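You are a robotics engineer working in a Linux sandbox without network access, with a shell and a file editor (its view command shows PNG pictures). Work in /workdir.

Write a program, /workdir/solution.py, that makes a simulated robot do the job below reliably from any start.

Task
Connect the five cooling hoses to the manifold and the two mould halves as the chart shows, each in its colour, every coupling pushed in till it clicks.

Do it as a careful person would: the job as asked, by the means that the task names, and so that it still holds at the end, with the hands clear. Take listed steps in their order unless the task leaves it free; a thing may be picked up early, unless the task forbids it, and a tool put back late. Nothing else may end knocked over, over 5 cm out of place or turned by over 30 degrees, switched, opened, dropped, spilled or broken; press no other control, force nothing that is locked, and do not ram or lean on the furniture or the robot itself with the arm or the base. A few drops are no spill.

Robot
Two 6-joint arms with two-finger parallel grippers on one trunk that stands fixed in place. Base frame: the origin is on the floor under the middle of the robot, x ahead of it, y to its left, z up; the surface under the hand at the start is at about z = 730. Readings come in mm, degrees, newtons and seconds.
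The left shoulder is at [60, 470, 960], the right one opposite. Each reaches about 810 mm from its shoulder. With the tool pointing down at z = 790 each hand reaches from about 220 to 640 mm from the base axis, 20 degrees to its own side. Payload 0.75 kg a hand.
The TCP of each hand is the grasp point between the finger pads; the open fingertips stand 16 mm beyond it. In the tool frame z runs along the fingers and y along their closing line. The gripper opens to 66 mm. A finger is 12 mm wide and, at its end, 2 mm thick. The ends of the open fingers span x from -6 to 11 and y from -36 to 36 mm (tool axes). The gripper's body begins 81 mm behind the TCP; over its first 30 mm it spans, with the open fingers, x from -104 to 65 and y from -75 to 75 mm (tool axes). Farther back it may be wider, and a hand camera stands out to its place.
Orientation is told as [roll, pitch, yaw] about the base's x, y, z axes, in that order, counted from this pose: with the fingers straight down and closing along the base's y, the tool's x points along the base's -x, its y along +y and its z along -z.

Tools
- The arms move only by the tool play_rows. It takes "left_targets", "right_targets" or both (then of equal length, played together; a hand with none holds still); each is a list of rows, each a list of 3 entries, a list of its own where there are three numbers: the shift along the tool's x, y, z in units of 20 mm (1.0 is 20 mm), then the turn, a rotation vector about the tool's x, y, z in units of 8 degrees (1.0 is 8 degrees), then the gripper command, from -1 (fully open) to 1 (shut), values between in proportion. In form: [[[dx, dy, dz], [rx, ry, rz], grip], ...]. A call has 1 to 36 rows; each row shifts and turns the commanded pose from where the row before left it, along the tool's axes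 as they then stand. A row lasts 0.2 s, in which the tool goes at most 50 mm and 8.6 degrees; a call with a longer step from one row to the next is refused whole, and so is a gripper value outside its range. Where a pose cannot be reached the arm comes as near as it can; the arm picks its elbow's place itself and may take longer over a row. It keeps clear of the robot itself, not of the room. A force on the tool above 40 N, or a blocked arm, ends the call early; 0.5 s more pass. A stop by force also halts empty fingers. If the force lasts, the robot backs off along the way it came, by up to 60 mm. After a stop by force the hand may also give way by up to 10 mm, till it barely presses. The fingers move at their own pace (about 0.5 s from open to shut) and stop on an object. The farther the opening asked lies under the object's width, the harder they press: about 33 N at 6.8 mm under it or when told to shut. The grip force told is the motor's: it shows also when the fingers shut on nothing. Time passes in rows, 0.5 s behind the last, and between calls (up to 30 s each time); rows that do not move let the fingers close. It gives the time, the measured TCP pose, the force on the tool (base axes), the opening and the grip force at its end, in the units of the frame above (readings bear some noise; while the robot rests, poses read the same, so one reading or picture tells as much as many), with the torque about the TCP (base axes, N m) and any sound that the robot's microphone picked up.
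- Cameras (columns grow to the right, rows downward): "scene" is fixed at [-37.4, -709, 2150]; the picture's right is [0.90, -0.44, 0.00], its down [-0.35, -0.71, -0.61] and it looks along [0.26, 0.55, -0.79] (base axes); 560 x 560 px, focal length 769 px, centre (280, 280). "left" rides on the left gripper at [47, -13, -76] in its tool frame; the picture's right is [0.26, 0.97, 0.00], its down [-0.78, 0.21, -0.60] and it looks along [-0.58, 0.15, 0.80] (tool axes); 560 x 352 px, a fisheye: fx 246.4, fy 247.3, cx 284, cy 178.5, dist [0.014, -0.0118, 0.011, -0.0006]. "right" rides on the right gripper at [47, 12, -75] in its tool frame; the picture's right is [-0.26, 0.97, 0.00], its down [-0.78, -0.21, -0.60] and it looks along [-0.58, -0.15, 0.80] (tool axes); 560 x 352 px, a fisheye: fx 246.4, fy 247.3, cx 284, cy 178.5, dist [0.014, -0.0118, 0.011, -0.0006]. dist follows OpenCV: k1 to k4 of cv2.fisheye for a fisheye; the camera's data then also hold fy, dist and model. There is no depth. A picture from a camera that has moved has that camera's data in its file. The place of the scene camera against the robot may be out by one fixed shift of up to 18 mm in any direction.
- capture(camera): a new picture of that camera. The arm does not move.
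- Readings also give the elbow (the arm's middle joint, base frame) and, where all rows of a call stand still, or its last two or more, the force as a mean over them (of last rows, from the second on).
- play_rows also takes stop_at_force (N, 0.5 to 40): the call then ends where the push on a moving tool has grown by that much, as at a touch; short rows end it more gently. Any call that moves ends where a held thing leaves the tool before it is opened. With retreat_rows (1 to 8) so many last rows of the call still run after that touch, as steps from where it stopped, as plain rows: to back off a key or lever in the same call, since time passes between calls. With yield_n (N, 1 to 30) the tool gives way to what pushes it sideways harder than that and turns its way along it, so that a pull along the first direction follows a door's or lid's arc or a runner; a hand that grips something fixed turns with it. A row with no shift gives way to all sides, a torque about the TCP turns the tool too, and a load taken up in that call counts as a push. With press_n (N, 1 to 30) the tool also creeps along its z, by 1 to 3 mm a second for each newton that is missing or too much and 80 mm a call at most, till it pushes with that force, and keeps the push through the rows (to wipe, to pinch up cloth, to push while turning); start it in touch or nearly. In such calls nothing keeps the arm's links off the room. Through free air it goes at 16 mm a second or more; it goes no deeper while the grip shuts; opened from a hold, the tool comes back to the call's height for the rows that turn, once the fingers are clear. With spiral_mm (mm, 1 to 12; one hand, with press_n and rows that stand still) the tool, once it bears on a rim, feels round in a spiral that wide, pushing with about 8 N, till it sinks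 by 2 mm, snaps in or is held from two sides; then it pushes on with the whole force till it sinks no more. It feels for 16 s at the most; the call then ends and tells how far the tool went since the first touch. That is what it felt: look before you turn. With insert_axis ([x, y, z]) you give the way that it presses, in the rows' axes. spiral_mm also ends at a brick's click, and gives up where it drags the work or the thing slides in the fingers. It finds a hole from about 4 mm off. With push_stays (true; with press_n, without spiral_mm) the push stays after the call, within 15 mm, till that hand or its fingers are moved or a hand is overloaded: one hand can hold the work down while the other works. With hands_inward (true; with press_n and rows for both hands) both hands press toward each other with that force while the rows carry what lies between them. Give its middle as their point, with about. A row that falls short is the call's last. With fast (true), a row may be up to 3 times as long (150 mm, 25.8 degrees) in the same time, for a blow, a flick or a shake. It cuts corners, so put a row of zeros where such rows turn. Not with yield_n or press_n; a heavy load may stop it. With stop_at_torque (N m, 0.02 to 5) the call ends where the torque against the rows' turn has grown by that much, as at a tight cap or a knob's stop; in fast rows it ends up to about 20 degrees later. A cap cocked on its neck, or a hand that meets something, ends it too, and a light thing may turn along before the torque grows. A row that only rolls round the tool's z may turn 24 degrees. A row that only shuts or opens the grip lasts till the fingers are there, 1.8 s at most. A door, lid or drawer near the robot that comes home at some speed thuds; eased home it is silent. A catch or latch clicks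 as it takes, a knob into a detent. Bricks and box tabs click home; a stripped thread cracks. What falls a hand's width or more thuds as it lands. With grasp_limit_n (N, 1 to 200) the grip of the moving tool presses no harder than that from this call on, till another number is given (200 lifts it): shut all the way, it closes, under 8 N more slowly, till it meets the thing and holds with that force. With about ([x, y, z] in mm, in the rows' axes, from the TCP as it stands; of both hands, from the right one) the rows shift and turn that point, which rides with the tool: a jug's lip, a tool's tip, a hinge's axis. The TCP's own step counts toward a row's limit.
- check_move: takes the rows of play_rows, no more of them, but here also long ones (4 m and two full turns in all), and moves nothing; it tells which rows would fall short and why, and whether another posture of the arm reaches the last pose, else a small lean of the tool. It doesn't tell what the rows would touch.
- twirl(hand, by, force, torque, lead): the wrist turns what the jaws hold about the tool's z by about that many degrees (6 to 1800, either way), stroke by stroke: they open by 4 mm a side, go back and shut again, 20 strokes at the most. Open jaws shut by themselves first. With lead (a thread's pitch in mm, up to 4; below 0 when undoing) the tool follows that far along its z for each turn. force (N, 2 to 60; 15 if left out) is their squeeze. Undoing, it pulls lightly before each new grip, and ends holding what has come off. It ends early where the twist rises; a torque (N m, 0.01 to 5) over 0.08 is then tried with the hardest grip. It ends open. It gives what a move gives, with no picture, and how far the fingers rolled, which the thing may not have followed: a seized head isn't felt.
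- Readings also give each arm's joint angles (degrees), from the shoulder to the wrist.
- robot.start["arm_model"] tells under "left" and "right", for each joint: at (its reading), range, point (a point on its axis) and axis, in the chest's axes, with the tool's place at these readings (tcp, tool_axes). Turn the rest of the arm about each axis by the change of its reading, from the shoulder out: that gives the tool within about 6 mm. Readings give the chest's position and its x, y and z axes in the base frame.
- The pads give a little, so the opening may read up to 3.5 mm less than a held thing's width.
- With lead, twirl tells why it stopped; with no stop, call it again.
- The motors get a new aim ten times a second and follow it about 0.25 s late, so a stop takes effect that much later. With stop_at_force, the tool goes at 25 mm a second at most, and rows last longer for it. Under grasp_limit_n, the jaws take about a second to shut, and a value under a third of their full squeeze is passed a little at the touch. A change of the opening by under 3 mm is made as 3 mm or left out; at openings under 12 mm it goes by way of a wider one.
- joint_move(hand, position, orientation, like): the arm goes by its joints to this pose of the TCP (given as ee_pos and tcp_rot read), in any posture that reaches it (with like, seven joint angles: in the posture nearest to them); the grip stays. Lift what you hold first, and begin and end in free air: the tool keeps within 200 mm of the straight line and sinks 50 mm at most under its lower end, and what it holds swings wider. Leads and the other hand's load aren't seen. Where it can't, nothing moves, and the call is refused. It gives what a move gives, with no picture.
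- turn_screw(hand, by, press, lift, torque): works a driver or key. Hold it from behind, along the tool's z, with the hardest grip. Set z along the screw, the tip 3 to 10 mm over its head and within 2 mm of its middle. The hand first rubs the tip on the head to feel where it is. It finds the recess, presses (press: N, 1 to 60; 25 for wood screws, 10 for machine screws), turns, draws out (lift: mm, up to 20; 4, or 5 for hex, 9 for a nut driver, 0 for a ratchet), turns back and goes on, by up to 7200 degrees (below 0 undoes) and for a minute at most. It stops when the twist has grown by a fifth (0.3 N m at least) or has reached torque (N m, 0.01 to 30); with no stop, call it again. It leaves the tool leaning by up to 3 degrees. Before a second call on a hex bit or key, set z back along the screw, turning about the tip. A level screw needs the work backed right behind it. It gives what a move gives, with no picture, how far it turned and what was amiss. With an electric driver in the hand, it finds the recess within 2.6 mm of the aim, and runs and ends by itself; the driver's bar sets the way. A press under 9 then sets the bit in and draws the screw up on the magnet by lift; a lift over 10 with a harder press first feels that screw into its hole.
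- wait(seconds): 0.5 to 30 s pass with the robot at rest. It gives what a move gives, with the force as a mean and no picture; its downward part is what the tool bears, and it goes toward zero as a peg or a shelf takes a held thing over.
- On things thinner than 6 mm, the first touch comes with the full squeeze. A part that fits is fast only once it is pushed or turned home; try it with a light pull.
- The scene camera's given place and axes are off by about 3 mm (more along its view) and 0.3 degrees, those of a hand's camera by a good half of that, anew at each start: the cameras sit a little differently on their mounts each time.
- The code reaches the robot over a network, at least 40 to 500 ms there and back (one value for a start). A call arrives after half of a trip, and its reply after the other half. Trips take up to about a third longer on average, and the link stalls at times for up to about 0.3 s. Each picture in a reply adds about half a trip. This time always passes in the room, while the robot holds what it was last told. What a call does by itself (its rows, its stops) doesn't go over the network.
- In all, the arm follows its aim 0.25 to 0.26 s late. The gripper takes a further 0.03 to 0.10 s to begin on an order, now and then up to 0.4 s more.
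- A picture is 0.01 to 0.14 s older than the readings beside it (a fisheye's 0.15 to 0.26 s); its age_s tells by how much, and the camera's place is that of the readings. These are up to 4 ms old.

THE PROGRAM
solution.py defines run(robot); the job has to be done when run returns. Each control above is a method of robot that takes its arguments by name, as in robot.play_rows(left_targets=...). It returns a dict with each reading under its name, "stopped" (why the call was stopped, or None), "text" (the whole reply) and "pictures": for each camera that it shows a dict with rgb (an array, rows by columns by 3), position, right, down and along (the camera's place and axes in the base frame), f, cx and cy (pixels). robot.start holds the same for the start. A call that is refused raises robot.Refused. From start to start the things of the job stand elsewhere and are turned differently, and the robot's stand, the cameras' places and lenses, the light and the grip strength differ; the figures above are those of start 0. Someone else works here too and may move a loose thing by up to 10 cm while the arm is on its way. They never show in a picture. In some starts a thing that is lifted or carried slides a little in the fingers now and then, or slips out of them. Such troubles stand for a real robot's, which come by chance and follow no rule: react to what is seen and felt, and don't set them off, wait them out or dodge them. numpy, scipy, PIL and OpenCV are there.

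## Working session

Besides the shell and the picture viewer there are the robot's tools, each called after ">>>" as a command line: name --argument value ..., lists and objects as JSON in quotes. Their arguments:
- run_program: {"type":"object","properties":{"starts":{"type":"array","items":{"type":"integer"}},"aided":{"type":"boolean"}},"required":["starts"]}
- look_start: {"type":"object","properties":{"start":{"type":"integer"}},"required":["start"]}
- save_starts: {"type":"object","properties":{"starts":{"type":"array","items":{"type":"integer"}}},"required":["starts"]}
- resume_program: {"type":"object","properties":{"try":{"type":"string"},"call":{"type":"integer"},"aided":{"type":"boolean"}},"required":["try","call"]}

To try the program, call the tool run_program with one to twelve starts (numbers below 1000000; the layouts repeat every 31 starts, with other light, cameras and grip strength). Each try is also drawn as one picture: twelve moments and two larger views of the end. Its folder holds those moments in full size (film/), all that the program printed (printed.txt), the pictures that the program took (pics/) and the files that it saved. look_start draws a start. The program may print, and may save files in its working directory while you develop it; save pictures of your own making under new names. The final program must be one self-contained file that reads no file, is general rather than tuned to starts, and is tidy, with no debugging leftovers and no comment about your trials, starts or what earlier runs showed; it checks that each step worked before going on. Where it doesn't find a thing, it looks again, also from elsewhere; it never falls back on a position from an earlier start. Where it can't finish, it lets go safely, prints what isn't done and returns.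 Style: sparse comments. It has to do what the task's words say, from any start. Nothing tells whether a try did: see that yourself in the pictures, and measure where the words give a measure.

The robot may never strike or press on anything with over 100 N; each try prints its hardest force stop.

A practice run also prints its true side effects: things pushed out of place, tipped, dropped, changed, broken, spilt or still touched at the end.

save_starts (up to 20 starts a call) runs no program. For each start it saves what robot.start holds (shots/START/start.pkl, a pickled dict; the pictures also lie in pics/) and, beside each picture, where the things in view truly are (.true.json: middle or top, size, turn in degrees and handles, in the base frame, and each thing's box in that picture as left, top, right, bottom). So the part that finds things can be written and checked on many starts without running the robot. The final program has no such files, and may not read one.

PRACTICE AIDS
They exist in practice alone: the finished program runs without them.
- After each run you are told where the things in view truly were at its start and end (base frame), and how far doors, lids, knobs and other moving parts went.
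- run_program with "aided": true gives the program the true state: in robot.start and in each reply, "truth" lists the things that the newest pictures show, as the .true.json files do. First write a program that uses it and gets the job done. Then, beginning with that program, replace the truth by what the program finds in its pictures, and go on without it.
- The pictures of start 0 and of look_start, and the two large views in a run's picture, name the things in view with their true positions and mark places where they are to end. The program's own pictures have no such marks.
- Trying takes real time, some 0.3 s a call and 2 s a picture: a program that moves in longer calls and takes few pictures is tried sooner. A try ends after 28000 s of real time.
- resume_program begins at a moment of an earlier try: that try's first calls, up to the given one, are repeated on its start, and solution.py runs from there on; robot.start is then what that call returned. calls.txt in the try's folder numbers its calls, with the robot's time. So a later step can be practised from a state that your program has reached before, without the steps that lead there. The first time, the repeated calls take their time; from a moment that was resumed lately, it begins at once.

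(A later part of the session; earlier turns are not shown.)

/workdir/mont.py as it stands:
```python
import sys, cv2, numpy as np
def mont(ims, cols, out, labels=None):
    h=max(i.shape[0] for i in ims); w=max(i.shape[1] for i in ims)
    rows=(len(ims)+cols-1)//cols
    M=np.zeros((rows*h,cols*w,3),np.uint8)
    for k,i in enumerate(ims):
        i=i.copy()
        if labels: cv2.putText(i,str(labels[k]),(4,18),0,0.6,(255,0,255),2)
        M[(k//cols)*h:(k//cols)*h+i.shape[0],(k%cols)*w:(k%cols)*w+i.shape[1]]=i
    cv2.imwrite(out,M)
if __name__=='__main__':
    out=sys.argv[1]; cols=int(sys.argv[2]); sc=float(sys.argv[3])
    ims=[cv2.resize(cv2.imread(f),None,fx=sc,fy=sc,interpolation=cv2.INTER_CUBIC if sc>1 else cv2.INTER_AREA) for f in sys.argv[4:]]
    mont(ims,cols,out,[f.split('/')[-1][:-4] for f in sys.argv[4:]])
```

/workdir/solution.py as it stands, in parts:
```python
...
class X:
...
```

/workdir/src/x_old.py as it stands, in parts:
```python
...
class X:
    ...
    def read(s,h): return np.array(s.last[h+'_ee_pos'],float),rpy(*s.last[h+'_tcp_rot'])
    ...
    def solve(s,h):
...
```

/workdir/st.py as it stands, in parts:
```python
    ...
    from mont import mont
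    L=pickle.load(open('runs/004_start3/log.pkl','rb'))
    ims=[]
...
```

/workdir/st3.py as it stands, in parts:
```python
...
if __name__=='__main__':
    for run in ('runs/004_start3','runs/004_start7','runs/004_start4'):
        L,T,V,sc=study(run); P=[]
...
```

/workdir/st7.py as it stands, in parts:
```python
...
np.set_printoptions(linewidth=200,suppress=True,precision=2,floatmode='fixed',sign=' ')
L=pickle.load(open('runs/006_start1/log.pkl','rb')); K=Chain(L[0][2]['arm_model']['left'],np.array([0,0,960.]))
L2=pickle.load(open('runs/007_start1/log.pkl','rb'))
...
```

View /workdir/v/a.png

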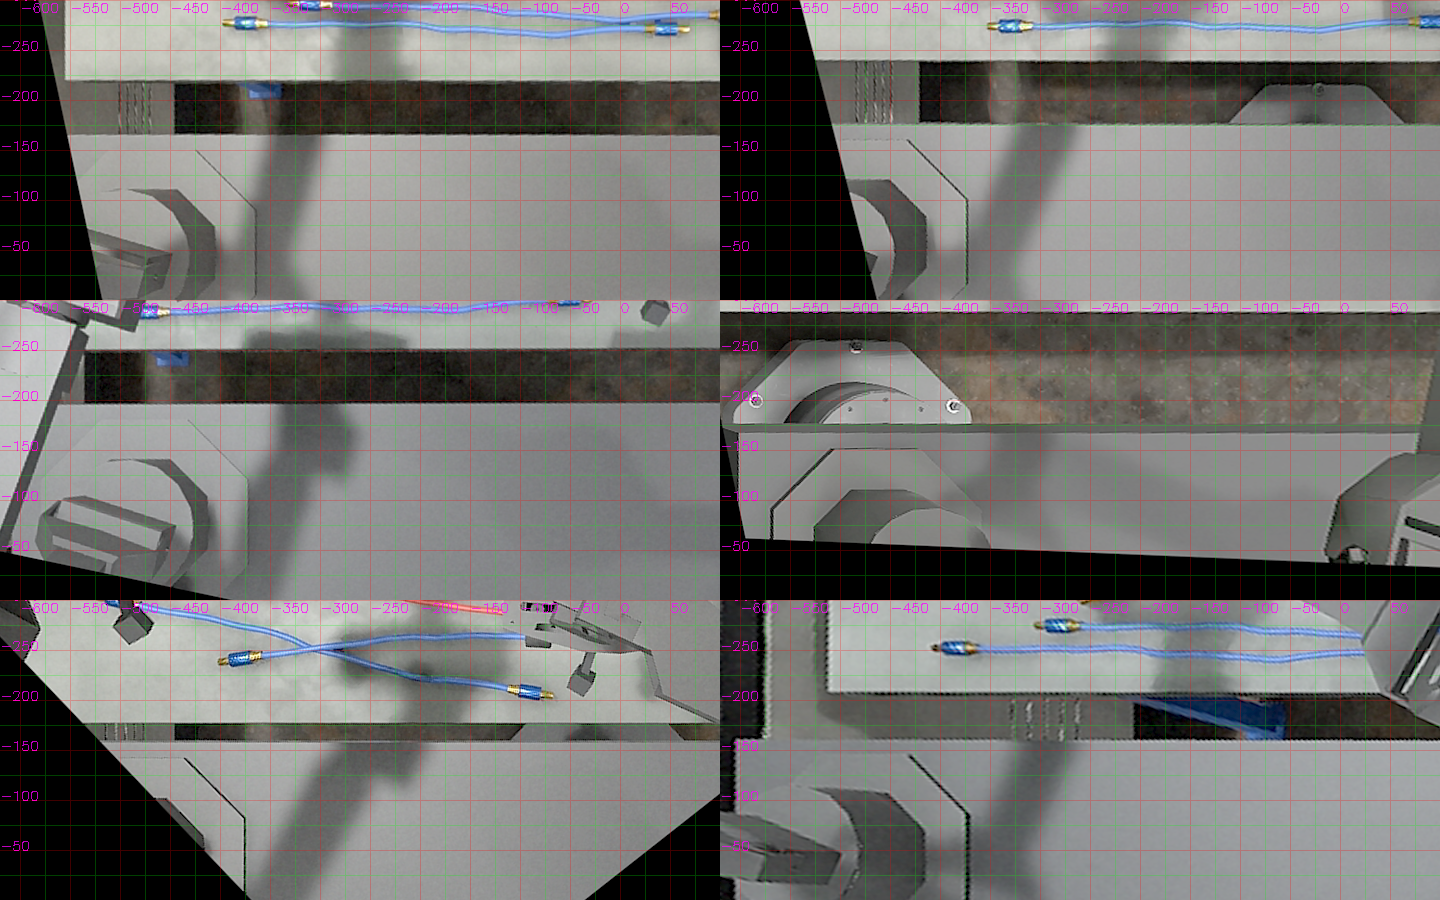

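View /workdir/v/b.png

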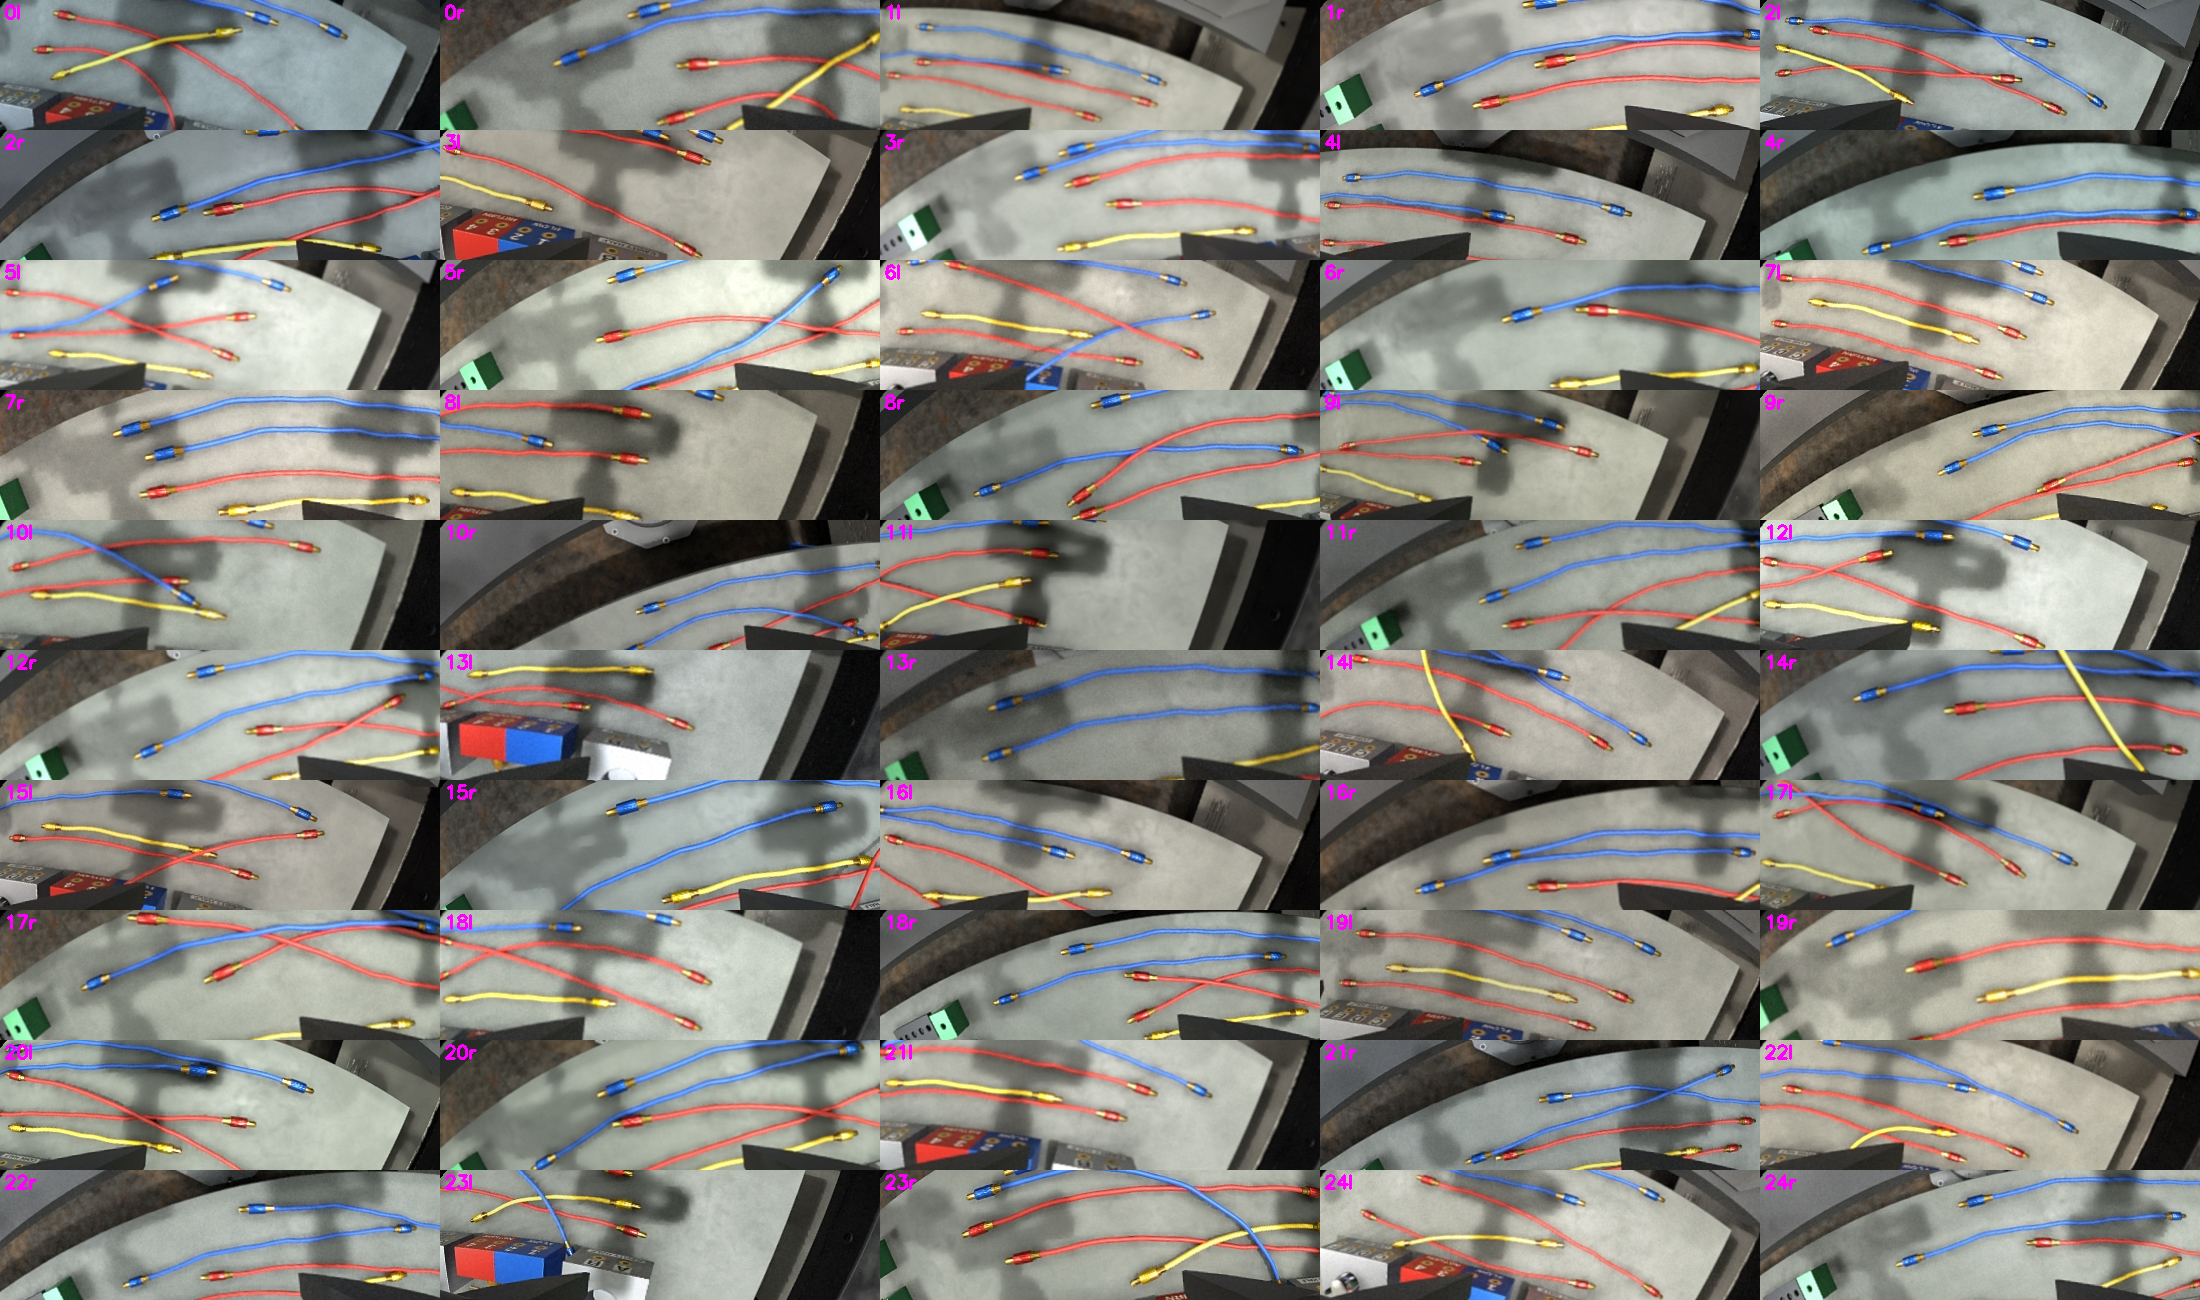

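```bash
cd /workdir; mkdir -p old; mv st*.py old/; mv src/base*.py src/e?.py src/x_old.py old/; cp src/a_geo.py old/a_geo_old.py
cat > src/a_geo.py <<'E'
"""Connects the five cooling hoses of the cup mould as its chart shows.

Lengths are in mm. Unless told otherwise, places are in the mould's frame: the origin is on the
table under socket A, x runs into the sockets, y to the left along their row and z up.
"""
from dataclasses import dataclass, replace
from itertools import combinations, product

import cv2
import numpy as np
from scipy import ndimage as ndi
from scipy.spatial import cKDTree
from scipy.spatial.transform import Rotation

SIDES = ('left', 'right')
AHEAD, LEFT, UP = np.eye(3)
TOOL_DOWN = np.diag([-1., 1., -1.])
JOINTS = [0, 1, 3, 4, 5, 6]
TABLE_HEIGHT = 730.

CHART = (('blue', 'A', '1'), ('red', 'B', '3'), ('blue', '2', 'C'), ('red', '4', 'F'), ('yellow', 'D', 'E'))
COLOURS = ('red', 'blue', 'yellow')
HOSE_LENGTH = {'red': 420., 'blue': 420., 'yellow': 250.}
HOSE_RADIUS = 4.
SLEEVE_RADIUS = 8.
HALF_COUPLING = 24.
SEATED = 13.

SOCKET_HEIGHT = 46.
RING_RADIUS = 10.
SOCKETS = {name: np.array([0., -along, SOCKET_HEIGHT])
           for name, along in zip('AB1234CDEF', (0, 44, 146, 190, 234, 278, 368, 412, 456, 500))}
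SOCKET_PAINT = ['grey'] * 2 + ['blue'] * 2 + ['red'] * 2 + ['grey'] * 4
BLOCKS = (('grey', (1, -87, 0), (106, 43, 86)), ('blue', (1, -212, 0), (60, -113, 86)),
          ('red', (1, -311, 0), (60, -212, 86)), ('grey', (1, -530, 0), (106, -338, 86)),
          ('grey', (35, -500, 86), (100, -368, 122)))

# Sections of a finger: tool z, half width along x, inner and outer face beyond the half opening.
FINGER = np.array([(16, 6, 0, 2), (0, 12.5, 1, 8), (-20, 21, 2, 17), (-35, 29, 3, 25),
                   (-50, 30, 4, 28), (-62, 23, 4, 28), (-77, 22, 4, 28)], float)


# ---------------------------------------------------------------- geometry

def norm(v):
    return np.linalg.norm(v, axis=-1)


def unit(v):
    return v / (norm(v)[..., None] + 1e-12)


def cross(a, b):
    return np.stack([a[..., 1] * b[..., 2] - a[..., 2] * b[..., 1],
                     a[..., 2] * b[..., 0] - a[..., 0] * b[..., 2],
                     a[..., 0] * b[..., 1] - a[..., 1] * b[..., 0]], -1)


def rot(w):
    return cv2.Rodrigues(np.asarray(w, float))[0]


def rotvec(R):
    return Rotation.from_matrix(R).as_rotvec()


def heading(yaw, rise=0.):
    yaw, rise = np.broadcast_arrays(np.radians(yaw), np.radians(rise))
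    return np.stack([np.cos(yaw) * np.cos(rise), np.sin(yaw) * np.cos(rise), np.sin(rise)], -1)


def yaw_of(v):
    return np.degrees(np.arctan2(v[..., 1], v[..., 0]))


def rise_of(v):
    return np.degrees(np.arcsin(np.clip(unit(v)[..., 2], -1, 1)))


def wrap(degrees):
    return (degrees + 180) % 360 - 180


def ramp(v, low, high):
    return np.clip((v - low) / (high - low), 0, 1)


def box_distance(points, low, high):
    outside = np.maximum(np.subtract(low, points), points - np.asarray(high))
    return norm(np.maximum(outside, 0)) + np.minimum(outside.max(-1), 0)


def block_distance(points):
    return np.min([box_distance(points, low, high) for _, low, high in BLOCKS], 0)


def finger_points(opening, sections=FINGER):
    """Outline points in the tool frame, by finger and section."""
    return np.array([[[(x, side * (opening / 2 + y), z) for x in np.linspace(-half, half, 5) for y in (inner, outer)]
                      for z, half, inner, outer in sections] for side in (-1, 1)])


class Chain:
    """Kinematics of one arm in the base frame, from the robot's own description."""

    def __init__(self, model, chest):
        self.at = np.radians(np.array(model['at'])[JOINTS])
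        self.limits = np.radians(np.array(model['range'])[JOINTS].T + [[4], [-4]])
        self.points = np.array(model['point'])[JOINTS] + chest
        self.axes = unit(np.array(model['axis'])[JOINTS])
        self.p = np.array(model['tcp']) + chest
        self.R = Rotation.from_matrix(np.array(model['tool_axes']).T).as_matrix()

    def frames(self, q):
        R, t, axes, points = np.eye(3), np.zeros(3), [], []
        for a, c, turn in zip(self.axes, self.points, q - self.at):
            axes.append(R @ a)
            points.append(R @ c + t)
            Ri = rot(a * turn)
            t = t + R @ (c - Ri @ c)
            R = R @ Ri
        return R @ self.p + t, R @ self.R, np.array(axes), np.array(points)

    def fk(self, q):
        return self.frames(q)[:2]

    def ik(self, p, R, q, rounds=25):
        """Joints near q for the pose, and how far they miss it."""
        weight = np.array([1, 1, 1, 200, 200, 200.])
        for _ in range(rounds):
            a, B, axes, points = self.frames(q)
            e = np.r_[p - a, cv2.Rodrigues(R @ B.T)[0].ravel()] * weight
            if np.abs(e).max() < .02:
                break
            J = np.vstack([cross(axes, a - points).T, axes.T]) * weight[:, None]
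            d = np.linalg.solve(J.T @ J + (10 + .5 * e @ e) * np.eye(6), J.T @ e)
            q = np.clip(q + d, *self.limits)
        return q, norm(e)

E
cat > src/b_view.py <<'E'

# ---------------------------------------------------------------- pictures

class View:
    """A hand camera's picture, its colour maps and where it was taken."""

    def __init__(self, data, tool, opening):
        self.f = np.array([data['f'], data.get('fy', data['f'])], float)
        self.c = np.array([data['cx'], data['cy']], float)
        self.k = data['dist']
        axes = Rotation.from_matrix(np.array([data['right'], data['down'], data['along']]).T).as_matrix()
        self.mount = (data['position'] - tool[0]) @ tool[1], tool[1].T @ axes
        self.p, self.R = self.mount
        height, width = data['rgb'].shape[:2]
        self.grid = np.dstack(np.meshgrid(np.arange(width), np.arange(height)))
        self.free = self._free_of_fingers(opening)
        self._colour_maps(data['rgb'])

    def _bend(self, t):
        t2, k = t * t, self.k
        return 1 + t2 * (k[0] + t2 * (k[1] + t2 * (k[2] + t2 * k[3])))

    def pixels(self, Q):
        r = np.hypot(Q[..., 0], Q[..., 1]) + 1e-9
        t = np.minimum(np.arctan2(r, Q[..., 2]), 1.6)
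        return Q[..., :2] * (t * self._bend(t) / r)[..., None] * self.f + self.c

    def project(self, points):
        return self.pixels((points - self.p) @ self.R)

    def rays(self, uv):
        x = (uv - self.c) / self.f
        t = r = norm(x) + 1e-9
        for _ in range(3):
            t = r / self._bend(t)
        return np.concatenate([x * (np.sin(t) / r)[..., None], np.cos(t)[..., None]], -1) @ self.R.T

    def on_level(self, uv, height):
        d = self.rays(uv)
        return self.p + d * ((height - self.p[2]) / np.minimum(d[..., 2:], -1e-3))

    def _free_of_fingers(self, opening):
        hidden = (norm((self.grid - self.c) / self.f) > 1.09).astype(np.uint8)
        for finger in np.round(self.project(finger_points(opening))).astype(np.int32):
            for a, b in zip(finger, finger[1:]):
                cv2.fillConvexPoly(hidden, cv2.convexHull(np.vstack([a, b])), 1)
        return cv2.dilate(hidden, cv2.getStructuringElement(cv2.MORPH_ELLIPSE, (11, 11))) == 0

    def _colour_maps(self, rgb):
        """How red, blue, yellow and brass each pixel is, with the greys balanced."""
        image = cv2.GaussianBlur(rgb.astype(np.float32), (0, 0), .6)
        some = image[::3, ::3][self.free[::3, ::3]]
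        grey = some[(some.max(1) < 245) & (some.min(1) > 50) & (some.min(1) > .72 * some.max(1))]
        if len(grey) > 200:
            image *= 1 / np.median(grey / grey.mean(1, keepdims=True), 0)
        r, g, b = cv2.split(image)
        self.light = np.maximum(np.maximum(r, g), b)
        scale = self.light + 25
        hue = (g - b) / np.maximum(r - b, 8)
        warm = ramp((r - b) / scale, .1, .42) * ramp(hue, 1.7, 1.3)
        golden = ramp(hue, .25, .5)
        lemon = ramp(hue, .72, .9)
        blue = ramp((b - r) / scale, .12, .42) * ramp((b - g) / scale, 0, .1)
        self.maps = np.dstack([warm * (1 - golden), blue, warm * golden * lemon, warm * golden * (1 - lemon)])
        self.gold = (np.minimum(r, g) - b) / scale

    def rings(self):
        """Brass rings in the picture: middle, long diameter and the paint around them."""
        contours, tree = cv2.findContours((self.gold > .2).astype(np.uint8), cv2.RETR_CCOMP, cv2.CHAIN_APPROX_NONE)
        ellipses = [fitted_ellipse(c) for c in contours]
        found = []
        for ellipse, (_, _, _, parent) in zip(ellipses, tree[0] if contours else ()):
            if ellipse is None or (parent >= 0 and ellipses[parent] is not None):
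                continue
            middle, axes = ellipse
            if parent >= 0:
                axes = axes * 1.9
            turns = heading(np.arange(0, 360, 30))[:, :2] @ axes
            inside, rim = sample(self.light, middle[None])[0], sample(self.light, middle + .75 * turns)
            if inside > .75 * np.percentile(rim, 70) or np.mean(sample(self.gold, middle + .75 * turns) > .12) < .7:
                continue
            red, blue = np.mean(sample(self.maps, middle + 1.45 * turns) > .5, 0)[:2]
            paint = 'grey' if max(red, blue) < .4 else 'red' if red > blue else 'blue'
            found.append((middle, 2 * norm(axes).max(), paint))
        return found


def fitted_ellipse(contour):
    if len(contour) < 20:
        return None
    middle, (short, long), turn = cv2.fitEllipse(contour)
    if short < 3 or short < .35 * long or abs(cv2.contourArea(contour) / (np.pi * short * long / 4) - 1) > .06:
        return None
    return np.array(middle), heading([turn, turn + 90])[:, :2] * [[short / 2 + .4], [long / 2 + .4]]


def sample(image, uv):
    """Bilinear values of an image at pixels; zero outside it."""
    flat = uv.reshape(-1, 2).astype(np.float32)
    padded = np.pad(flat, ((0, -len(flat) % 256), (0, 0))).reshape(-1, 256, 2)
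    values = cv2.remap(image, padded, None, cv2.INTER_LINEAR)
    return values.reshape(-1, *image.shape[2:])[:len(flat)].reshape(uv.shape[:-1] + image.shape[2:])

E
cat > src/c_cal.py <<'E'

# ---------------------------------------------------------------- where the arms truly are

class Calibration:
    """Kalman filter on the socket rings for the mould's place and each arm's errors.

    An arm has lasting joint offsets, offsets that fade as its posture changes, and a camera mount.
    """
    LASTING = np.radians([1, 1, 1, 2.5, 2.5, 4])
    FADING = np.radians([.2, .3, .3, .4, .4, .5])
    MOUNT = np.r_[np.radians([.15] * 3), [1.2] * 3]
    RINGS = np.array(list(SOCKETS.values()))

    def __init__(self, chains):
        self.chains = chains
        self.x = np.zeros(40)
        self.x[2] = TABLE_HEIGHT
        self.P = np.diag(np.r_[60, 60, 4, np.radians(4), np.tile(np.r_[self.LASTING, self.FADING, self.MOUNT], 2)] ** 2)
        self.found = False
        self.seen_at = {side: chains[side].at for side in SIDES}
        self.sightings = dict.fromkeys(SIDES, 0)

    @staticmethod
    def part(side, which):
        first = 4 + 18 * SIDES.index(side) + 6 * which
        return np.arange(first, first + 6)

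    def kept(self, side, q):
        return np.exp(-np.abs(q - self.seen_at[side]).max() / np.radians(20))

    def offsets(self, side, q, x=None):
        x = self.x if x is None else x
        return x[self.part(side, 0)] + x[self.part(side, 1)] * self.kept(side, q)

    def to_base(self, p, R):
        turn = rot(UP * self.x[3])
        return p @ turn.T + self.x[:3], turn @ R

    def tool(self, side, q, x=None):
        x = self.x if x is None else x
        p, R = self.chains[side].fk(q + self.offsets(side, q, x))
        turn = rot(UP * x[3])
        return (p - x[:3]) @ turn, turn.T @ R

    def place(self, view, side, q, x=None):
        x = self.x if x is None else x
        p, R = view.tool = self.tool(side, q, x)
        mount = x[self.part(side, 2)]
        view.p, view.R = p + R @ (view.mount[0] + mount[3:]), R @ rot(mount[:3]) @ view.mount[1]
        return view

    def observe(self, view, side, q):
        """Learns from the rings in a picture and places it. Gives the sockets seen."""
        fading, keep = self.part(side, 1), .9 * self.kept(side, q)
        self.x[fading] *= keep
        self.P[fading] *= keep
        self.P[:, fading] *= keep
        self.P[fading, fading] += (1 - keep ** 2) * self.FADING ** 2
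        self.seen_at[side] = q
        rings, pairs = view.rings(), {}
        if self.found or self._first_guess(self.place(view, side, q), rings):
            x = self.x
            for _ in range(4):
                pixels, H = self._linearise(view, side, q, x)
                pixels = pixels + H @ (self.x - x)
                pairs = self._match(view, rings, pixels, H)
                if not pairs:
                    break
                H = H[list(pairs)].reshape(-1, len(x))
                gain = self.P @ H.T @ np.linalg.inv(H @ self.P @ H.T + np.eye(len(H)) * .7 ** 2)
                x = self.x + gain @ np.ravel([rings[i][0] - pixels[j] for j, i in pairs.items()])
            if pairs:
                self.x, self.P = x, self.P - gain @ H @ self.P
                self.P = (self.P + self.P.T) / 2
                self.found = True
                self.sightings[side] += len(pairs) > 1
        self.place(view, side, q)
        return [list(SOCKETS)[j] for j in pairs]

    def _first_guess(self, view, rings):
        """Places the mould roughly by two rings on the same half of the manifold."""
        for a, b in combinations(rings, 2):
            if a[2] == b[2] != 'grey':
                p, q = view.on_level(np.array([a[0], b[0]]), SOCKET_HEIGHT)
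                if abs(abs(p[1] - q[1]) - 44) < 14 and abs(p[0] - q[0]) < 20:
                    self.x[:2] += ((p + q) / 2 - self.RINGS[SOCKET_PAINT.index(a[2])] + 22 * LEFT)[:2]
                    return True
        return False

    def _linearise(self, view, side, q, x):
        H = np.zeros((len(self.RINGS), 2, len(x)))
        pixels = self.place(view, side, q, x).project(self.RINGS)
        for i in np.r_[0:4, self.part(side, 0), self.part(side, 2)]:
            H[..., i] = (self.place(view, side, q, x + 1e-4 * np.eye(len(x))[i]).project(self.RINGS) - pixels) / 1e-4
        H[..., self.part(side, 1)] = H[..., self.part(side, 0)]
        self.place(view, side, q, x)
        return pixels, H

    def _match(self, view, rings, pixels, H):
        """The jointly most likely pairing of sockets with rings, if it is clearly the best."""
        size = 2 * RING_RADIUS * view.f[0] / norm(self.RINGS - view.p)
        allowed = [(j, i) for j, paint in enumerate(SOCKET_PAINT) for i, ring in enumerate(rings)
                   if ring[2] == paint and .75 < ring[1] / size[j] < 1.45]
        H = H.reshape(-1, len(self.x))
        options = {}
        for seed in allowed:
            mean, cov = pixels.ravel().copy(), H @ self.P @ H.T + np.eye(len(H)) * .8 ** 2
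            pairs, gain, left = {}, 0., [seed]
            while left:
                misses = [rings[i][0] - mean[2 * j:2 * j + 2] for j, i in left]
                spreads = [cov[2 * j:2 * j + 2, 2 * j:2 * j + 2] for j, _ in left]
                costs = [miss @ np.linalg.solve(S, miss) for miss, S in zip(misses, spreads)]
                n = int(np.argmin(costs))
                if costs[n] > 20:
                    break
                j, pairs[left[n][0]] = left[n]
                gain += 11 - costs[n] / 2 - np.log(np.linalg.det(spreads[n])) / 2
                K = cov[:, 2 * j:2 * j + 2] @ np.linalg.inv(spreads[n])
                mean, cov = mean + K @ misses[n], cov - K @ cov[2 * j:2 * j + 2]
                left = [(j, i) for j, i in allowed if j not in pairs and i not in pairs.values()]
            options[frozenset(pairs.items())] = gain
        ranked = sorted(options, key=options.get, reverse=True)
        if not ranked or options[ranked[0]] < 5:
            return {}
        rivals = [options[other] for other in ranked[1:] if not other & ranked[0]]
        return {} if rivals and rivals[0] > options[ranked[0]] - 4 else dict(ranked[0])

E
cat > dev.py <<'E'
import glob,pickle,sys,time
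for f in sorted(glob.glob('/workdir/src/[a-w]_*.py')): exec(compile(open(f).read(),f,'exec'))
from mont import mont
np.set_printoptions(linewidth=200,suppress=True,precision=1)
def told(o,h): return np.array(o[h+'_ee_pos']),Rotation.from_euler('xyz',o[h+'_tcp_rot'],degrees=True).as_matrix()@TOOL_DOWN
def old_views(run):
    L=pickle.load(open(run+'/log.pkl','rb')); st=L[0][2]
    K={h:Chain(st['arm_model'][h],np.array(st['chest position'])) for h in SIDES}; cal=Calibration(K); out=[]
    for e in L:
        n,k,o=e[:3]
        if n!='capture': last=o; continue
        h=k['camera']
        if h=='scene': continue
        q=K[h].ik(*told(last,h),np.radians(np.array(last[h+'_joint angles'])[JOINTS]),4)[0]
        v=View(o['pictures'][h],told(last,h),last[h+'_gripper_width']); v.rgb=o['pictures'][h]['rgb']; v.side=h; v.q=q; v.truth=o.get('truth')
        v.before=cal.place(v,h,q).project(cal.RINGS)
        v.seen=cal.observe(v,h,q); out.append(v)
    return cal,out
def overlay(v):
    im=v.rgb[...,::-1].copy(); cs,_=cv2.findContours(v.free.astype(np.uint8),cv2.RETR_LIST,cv2.CHAIN_APPROX_NONE); cv2.drawContours(im,cs,-1,(0,255,0),1)
    for m,s,p in v.rings(): cv2.circle(im,tuple(np.int32(m+.5)),int(s/2+3),dict(grey=(255,255,255),red=(0,0,255),blue=(255,0,0))[p],1)
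    for n,u in zip(SOCKETS,v.project(Calibration.RINGS)): cv2.circle(im,tuple(np.int32(u+.5)),1,(0,255,0) if n in v.seen else (255,0,255),-1)
    return im
def mapim(v):
    return np.clip(v.maps@np.array([[0,0,255],[255,60,0],[0,255,255],[0,160,0]],np.float32),0,255).astype(np.uint8)
E
cat > t1.py <<'E'
exec(open('dev.py').read())
for run in ('004_start3','004_start4','004_start7','006_start1'):
    t=time.time(); cal,V=old_views('runs/'+run); print(run,len(V),time.time()-t)
    print(' row',cal.x[:3],np.degrees(cal.x[3]),'dq',np.degrees(cal.x[4:10]),np.degrees(cal.x[22:28]),'mount',cal.x[19:22],cal.x[37:40])
    print(' ',[(''.join(v.seen),len(v.rings())) for v in V])
    print('  shift',np.array([np.median(norm(v.before-v.project(cal.RINGS))[[list(SOCKETS).index(n) for n in v.seen]]) for v in V if v.seen]))
    if run=='004_start4': A=[overlay(V[i]) for i in (2,30)]+[mapim(V[30])]
mont(A+[overlay(V[i]) for i in (10,13,17)]+[mapim(V[i]) for i in (10,13,17)],3,'v/a.png')
E
python3 t1.py
```

```text
004_start3 52 4.117159843444824
 row [514.  372.2 732.1] 0.2191252082843345 dq [ 0.  -0.6  0.1 -0.  -2.   3.3] [ 1.2 -0.6  0.2 -2.1 -3.7 -0.4] mount [ 0.4  0.5 -0.8] [-0.1 -0.7 -0.4]
  [('321A', 4), ('C34D', 4), ('C34', 3), ('BA', 2), ('CDE', 3), ('C14D', 4), ('B4A3', 5), ('432', 3), ('3FE1DC2', 7), ('BA', 2), ('1234', 4), ('A1423', 5), ('ABC34', 5), ('134B2', 5), ('43B1C', 5), ('B1', 2), ('B1', 2), ('134B2E', 6), ('AB3241', 6), ('21C34', 5), ('1B423', 6), ('BA', 2), ('B', 1), ('243C', 4), ('3AB41', 5), ('', 1), ('C3E4D', 5), ('C2DE', 4), ('FDE', 3), ('3CD4', 5), ('FCDE', 4), ('3CDE42', 6), ('43C', 4), ('FCDE', 4), ('3CDE42', 6), ('FE43DC', 6), ('C43', 4), ('FE43DC', 6), ('F4E3CD', 6), ('F34', 3), ('3CEDF', 5), ('F4C3', 4), ('FCDE', 4), ('FCDE', 4), ('43C', 3), ('C4F', 3), ('EDFC',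 4), ('43', 3), ('C4D3', 4), ('D4FE3C', 6), ('FE4DC', 5), ('C4D3', 4)]
  shift [296.4   7.    4.6   2.4   0.7   2.3   4.1   1.5   1.1   1.7   1.3   0.9   2.7   1.8   0.6   1.4   2.1   2.4   1.6   3.    3.1   2.6   1.9   2.2   3.2  22.2   3.2   8.1   2.    3.4   2.8   3.4   3.7
   1.7   0.8   2.9   5.2   9.3   1.   12.4   3.5   4.8   6.    2.9   1.9   4.3   2.3   2.1   0.9   3.    6.2]
004_start4 52 4.270951986312866
 row [506.2 419.9 732.3] -0.12087302190936548 dq [-0.6 -0.6 -0.1  2.6  1.3 -2.8] [ 0.4 -0.1 -0.2 -1.4  0.4 -4.3] mount [-0.5  0.7  0. ] [-0.7 -0.1 -0.6]
  [('4B3A', 4), ('CE4D', 4), ('CE14D', 5), ('B1A', 3), ('3C2E', 4), ('D1B2CE', 6), ('B4', 2), ('C34', 3), ('F23E4', 5), ('1', 1), ('234', 3), ('A342B', 5), ('CE1DB', 5), ('2413', 4), ('2C1', 3), ('21', 2), ('213', 3), ('2413', 4), ('1BA423', 6), ('4C32', 4), ('1234', 4), ('B21A', 4), ('241', 3), ('B4C', 3), ('B2C1', 4), ('3', 1), ('EDFC', 4), ('3FE1DC2', 7), ('FE', 2), ('C4ED3F', 6), ('EFD', 3), ('FE43DC', 6), ('3CDE4', 5), ('FCDE', 4), ('FE43DC', 6), ('FE43DC', 6), ('D34CE', 5), ('4FDC', 4), ('C3E4DF', 6), ('C34D', 4), ('E34F', 4), ('CD4', 3), ('FCDE', 4), ('FDE', 3), ('CDE', 3), ('DC', 2), ('DFE', 3), ('C4D3', 4), ('4CDE', 4), ('DC4EF', 5), ('FCDE', 4), ('EDC', 3)]
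  shift [359.9   4.3   2.1   1.4   1.4   0.6   1.6   0.5   0.6   1.4   0.4   1.9   0.7   1.1   0.9   0.3   1.    0.5   1.6   1.4   1.3   0.6   2.2   1.5   0.4   1.7   3.1   2.    5.9   2.    1.8   2.7   1.4
   2.2   1.8   3.7   3.    0.8   1.5   1.8   4.    1.1   3.1   3.6   1.1   0.8   4.2   0.3   1.8   0.5   0.1   2.8]
004_start7 52 3.2237470149993896
 row [513.2 368.9 732.1] -0.2400715161805038 dq [-0.3 -0.7  0.4  2.5 -2.4  2.7] [-0.9 -0.7  0.3  2.4 -0.8 -6.1] mount [-0.8  0.9 -0.5] [ 1.1 -0.7 -0.7]
  [('321A', 4), ('C34D', 4), ('4C32', 4), ('BA', 2), ('BDE', 3), ('C4D', 3), ('BA34', 4), ('432', 3), ('FD231EC', 7), ('BA', 2), ('431', 3), ('A1423', 5), ('C4A', 3), ('B213', 4), ('4B31', 4), ('B1', 2), ('B1', 2), ('134B2E', 6), ('2AB134', 6), ('2413', 4), ('1423', 5), ('BA', 2), ('B', 1), ('43', 2), ('41A', 3), ('', 1), ('C3E4D', 5), ('1CDE2', 5), ('FDE', 3), ('C4D3', 4), ('FCDE', 4), ('3CDE42', 6), ('C4D3', 5), ('FCDE', 4), ('FE43DC', 6), ('FE43DC', 6), ('243C', 4), ('FE4DC', 5), ('3C4FED', 6), ('FC34', 5), ('3CEDF', 5), ('C4F3', 4), ('FE4DC', 5), ('FCDE', 4), ('CD4', 3), ('FE', 2), ('EDFC', 4), ('F43', 3), ('C4D3', 4), ('3CED4', 5), ('FE4DC', 5), ('FCD34', 5)]
  shift [293.3   1.2   3.3   3.6   2.1   1.8   2.5   0.5   1.2   3.    0.5   1.1   0.5   2.4   1.    0.4   0.7   1.    1.4   4.    3.    0.6   0.2   2.9   2.6  12.2   2.6   7.    7.2   5.5   5.7   2.8   5.7
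   0.9   7.3   6.3   7.2   5.6   5.3   5.3   2.9   7.1   6.3   5.7   3.3   6.8   5.5   4.    1.5   3.3   3.5]
006_start1 20 1.1918585300445557
 row [509.2 421.8 730.9] 0.14745154881780403 dq [-0.2 -0.4 -0.1  1.2  0.2  1.2] [ 0.4 -0.3  0.2 -1.3 -0.9 -3.9] mount [ 0.9  0.3 -0.6] [ 0.2 -0.3 -0.1]
  [('', 3), ('34AB21C', 7), ('ABC34D', 6), ('C3E4D', 5), ('B12', 3), ('', 3), ('FE43DC', 6), ('F2E34', 5), ('4CF3', 4), ('CE4DF', 5), ('BA', 2), ('B', 2), ('B', 2), ('', 1), ('B', 2), ('BA', 2), ('2413', 4), ('321A', 4), ('B23', 3), ('B21', 4)]
  shift [331.1   2.1   0.6   0.1   9.6   1.3   0.3   2.4   8.3   2.4   1.4   1.7   2.5   1.5   0.2   1.    0.6]
```

View /workdir/v/a.png

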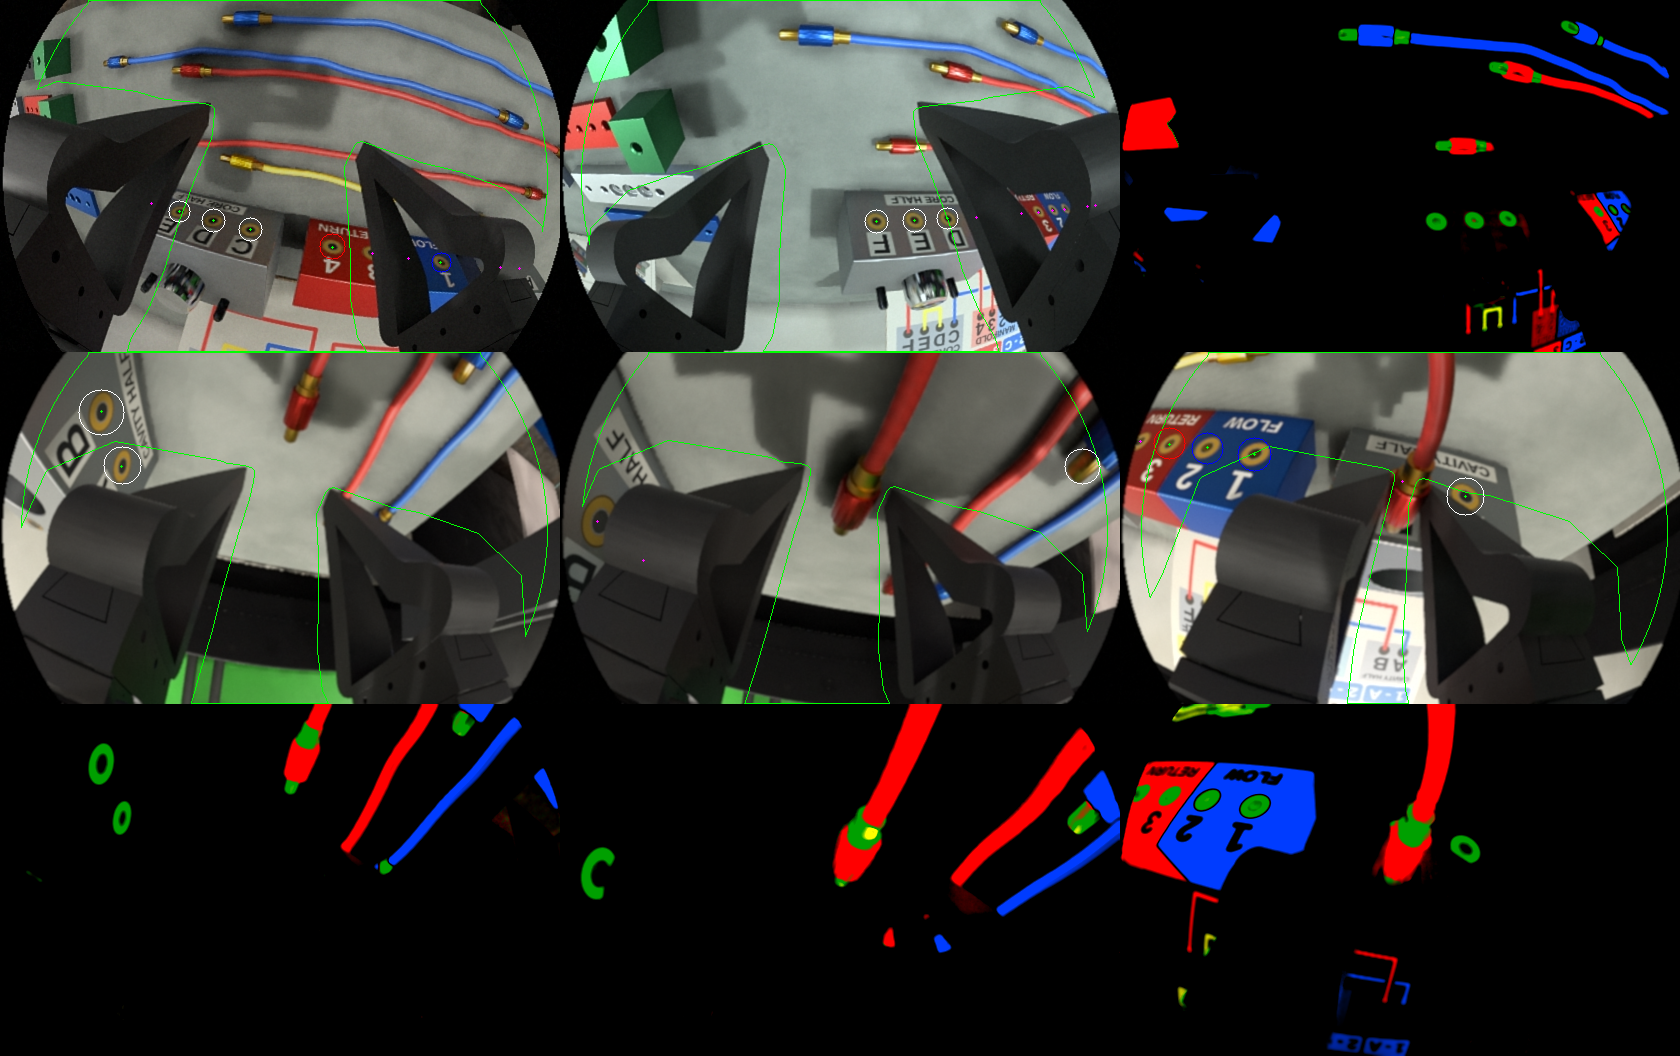

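```bash
cd /workdir; cat > t2.py <<'E'
exec(open('dev.py').read())
from scipy.optimize import least_squares
for run in ('004_start3','004_start4','004_start7'):
    cal,V=old_views('runs/'+run); obs=[]; prev={}
    for v in V:
        r=np.array([x[0] for x in v.rings()]); J=[list(SOCKETS).index(n) for n in v.seen]
        sg=np.sign(v.q-prev.get(v.side,v.q)); prev[v.side]=v.q
        if len(J)<2: continue
        u=v.project(cal.RINGS[J]); m=r[norm(u[:,None]-r[None]).argmin(1)]
        p,R,A,P=cal.chains[v.side].frames(v.q)
        tau=sum(w*cross(A,c-P)[:,2]*(np.arange(6)<=k) for w,c,k in((.9,p-R[:,2]*110,5),(.6,P[4],3),(1,P[2],1)))/1000*9.8
        obs.append((v,J,m,sg,tau,v.f.copy()))
    def res(x,use):
        out=[]; X=np.zeros(40); X[:4]=cal.x[:4]+x[:4]*[1,1,1,.01]; S=cal.RINGS.copy()
        if 's' in use: S=S+x[66:96].reshape(10,3)*2
        for k,h in enumerate(SIDES): X[cal.part(h,2)]=x[4+31*k+6:4+31*k+12]*cal.MOUNT
        for v,J,m,sg,tau,f in obs:
            y=x[4+31*SIDES.index(v.side):][:31]
            d=y[:6]*cal.LASTING
            if 'b' in use: d=d+np.radians(y[12:18])*sg
            if 'g' in use: d=d+np.radians(y[18:24])*tau*[0,.2,.3,2,2,0]
            if 'q' in use: d=d+np.radians(y[24:30])*(v.q-cal.chains[v.side].at)
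            v.f=f*(1+(.01*y[30] if 'f' in use else 0))
            X[cal.part(v.side,0)]=d; out+=list((cal.place(v,v.side,v.q,X).project(S[J])-m).ravel())
        return np.r_[out,x[4:]]
    for use in ('','s','sb','sg','sq','sf','sbgqf'):
        r=least_squares(res,np.zeros(96),args=(use,),max_nfev=4); e=r.fun[:-92]; n=sum(2*len(o[1]) for o in obs if o[0].side=='left')
        print(run,use,'rms %.2f %.2f'%(e[:n].std(),e[n:].std()))
    np.set_printoptions(precision=2)
    for k in (0,1): print(r.x[4+31*k:][12:31])
    print((r.x[66:].reshape(10,3)*2).T)
E
time python3 t2.py
```

```text
004_start3  rms 1.22 2.46
004_start3 s rms 1.19 2.35
004_start3 sb rms 0.98 2.03
004_start3 sg rms 1.07 2.19
004_start3 sq rms 1.07 1.88
004_start3 sf rms 1.13 2.34
004_start3 sbgqf rms 0.83 1.63
[-0.07  0.06 -0.03 -0.26  0.   -0.03  0.    0.21 -0.21  0.13 -0.68  0.   -0.11 -0.12 -0.45 -0.55  0.24 -0.21 -0.27]
[-0.04  0.1  -0.01 -0.2  -0.05  0.17 -0.   -0.81 -0.91  0.62  0.7  -0.   -0.7  -1.59 -0.4  -0.72 -1.8   0.57 -0.16]
[[ 0.77  0.98 -0.25 -0.24 -0.32 -0.45  0.01  0.33  0.46 -0.06]
 [-0.17  0.03 -0.04  0.19 -0.21  0.01  0.67  0.5   0.37  0.  ]
 [-0.05 -0.41  0.25  0.5  -0.38  0.12 -0.53 -0.43 -0.6   0.49]]
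004_start4  rms 0.63 1.15
004_start4 s rms 0.54 1.11
004_start4 sb rms 0.45 0.96
004_start4 sg rms 0.51 1.06
004_start4 sq rms 0.51 1.05
004_start4 sf rms 0.54 1.11
004_start4 sbgqf rms 0.40 0.90
[-0.04  0.04 -0.03 -0.1  -0.07 -0.1   0.    0.07 -0.23 -0.26 -0.32 -0.    0.19 -0.23 -0.32 -0.02  0.18  0.05  0.23]
[-0.03  0.05 -0.07 -0.13 -0.02 -0.15  0.    0.24  0.64  0.48 -0.3   0.   -0.4   0.07 -0.45 -1.15 -0.3   0.21  0.57]
[[ 0.31 -0.    0.04  0.13 -0.32 -0.44 -0.27 -0.09  0.46  0.19]
 [-1.11 -0.82 -0.64 -0.41 -0.1  -0.07  1.04  0.95  0.62  0.54]
 [ 0.51  0.91  0.35  0.23  0.23  0.27 -0.3  -0.56 -0.94 -0.71]]
004_start7  rms 1.07 3.04
004_start7 s rms 1.07 2.82
004_start7 sb rms 0.82 2.15
004_start7 sg rms 0.98 2.67
004_start7 sq rms 0.95 2.29
004_start7 sf rms 1.06 2.76
004_start7 sbgqf rms 0.71 1.87
[-0.04 -0.01 -0.1  -0.19 -0.13 -0.09 -0.    0.24 -0.39 -0.16 -0.33  0.   -0.1  -0.06 -0.39 -0.41  0.26 -0.15  0.42]
[-0.25 -0.02 -0.16 -0.34 -0.11  0.06  0.   -0.71 -0.49  0.57  0.18  0.   -1.67 -1.35 -0.54 -1.4  -1.29  0.2  -0.63]
[[ 0.79  0.91 -0.17 -0.51 -0.02  0.07  0.45  0.45 -0.07 -0.44]
 [-0.33 -0.2  -0.39  0.11 -0.23  0.18  1.18  0.8   0.85  0.39]
 [-0.21 -0.55  0.53  0.63 -0.06 -0.19 -0.91 -0.64 -0.39 -0.55]]
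real	2m2.838s
user	2m6.916s
sys	0m1.558s
```

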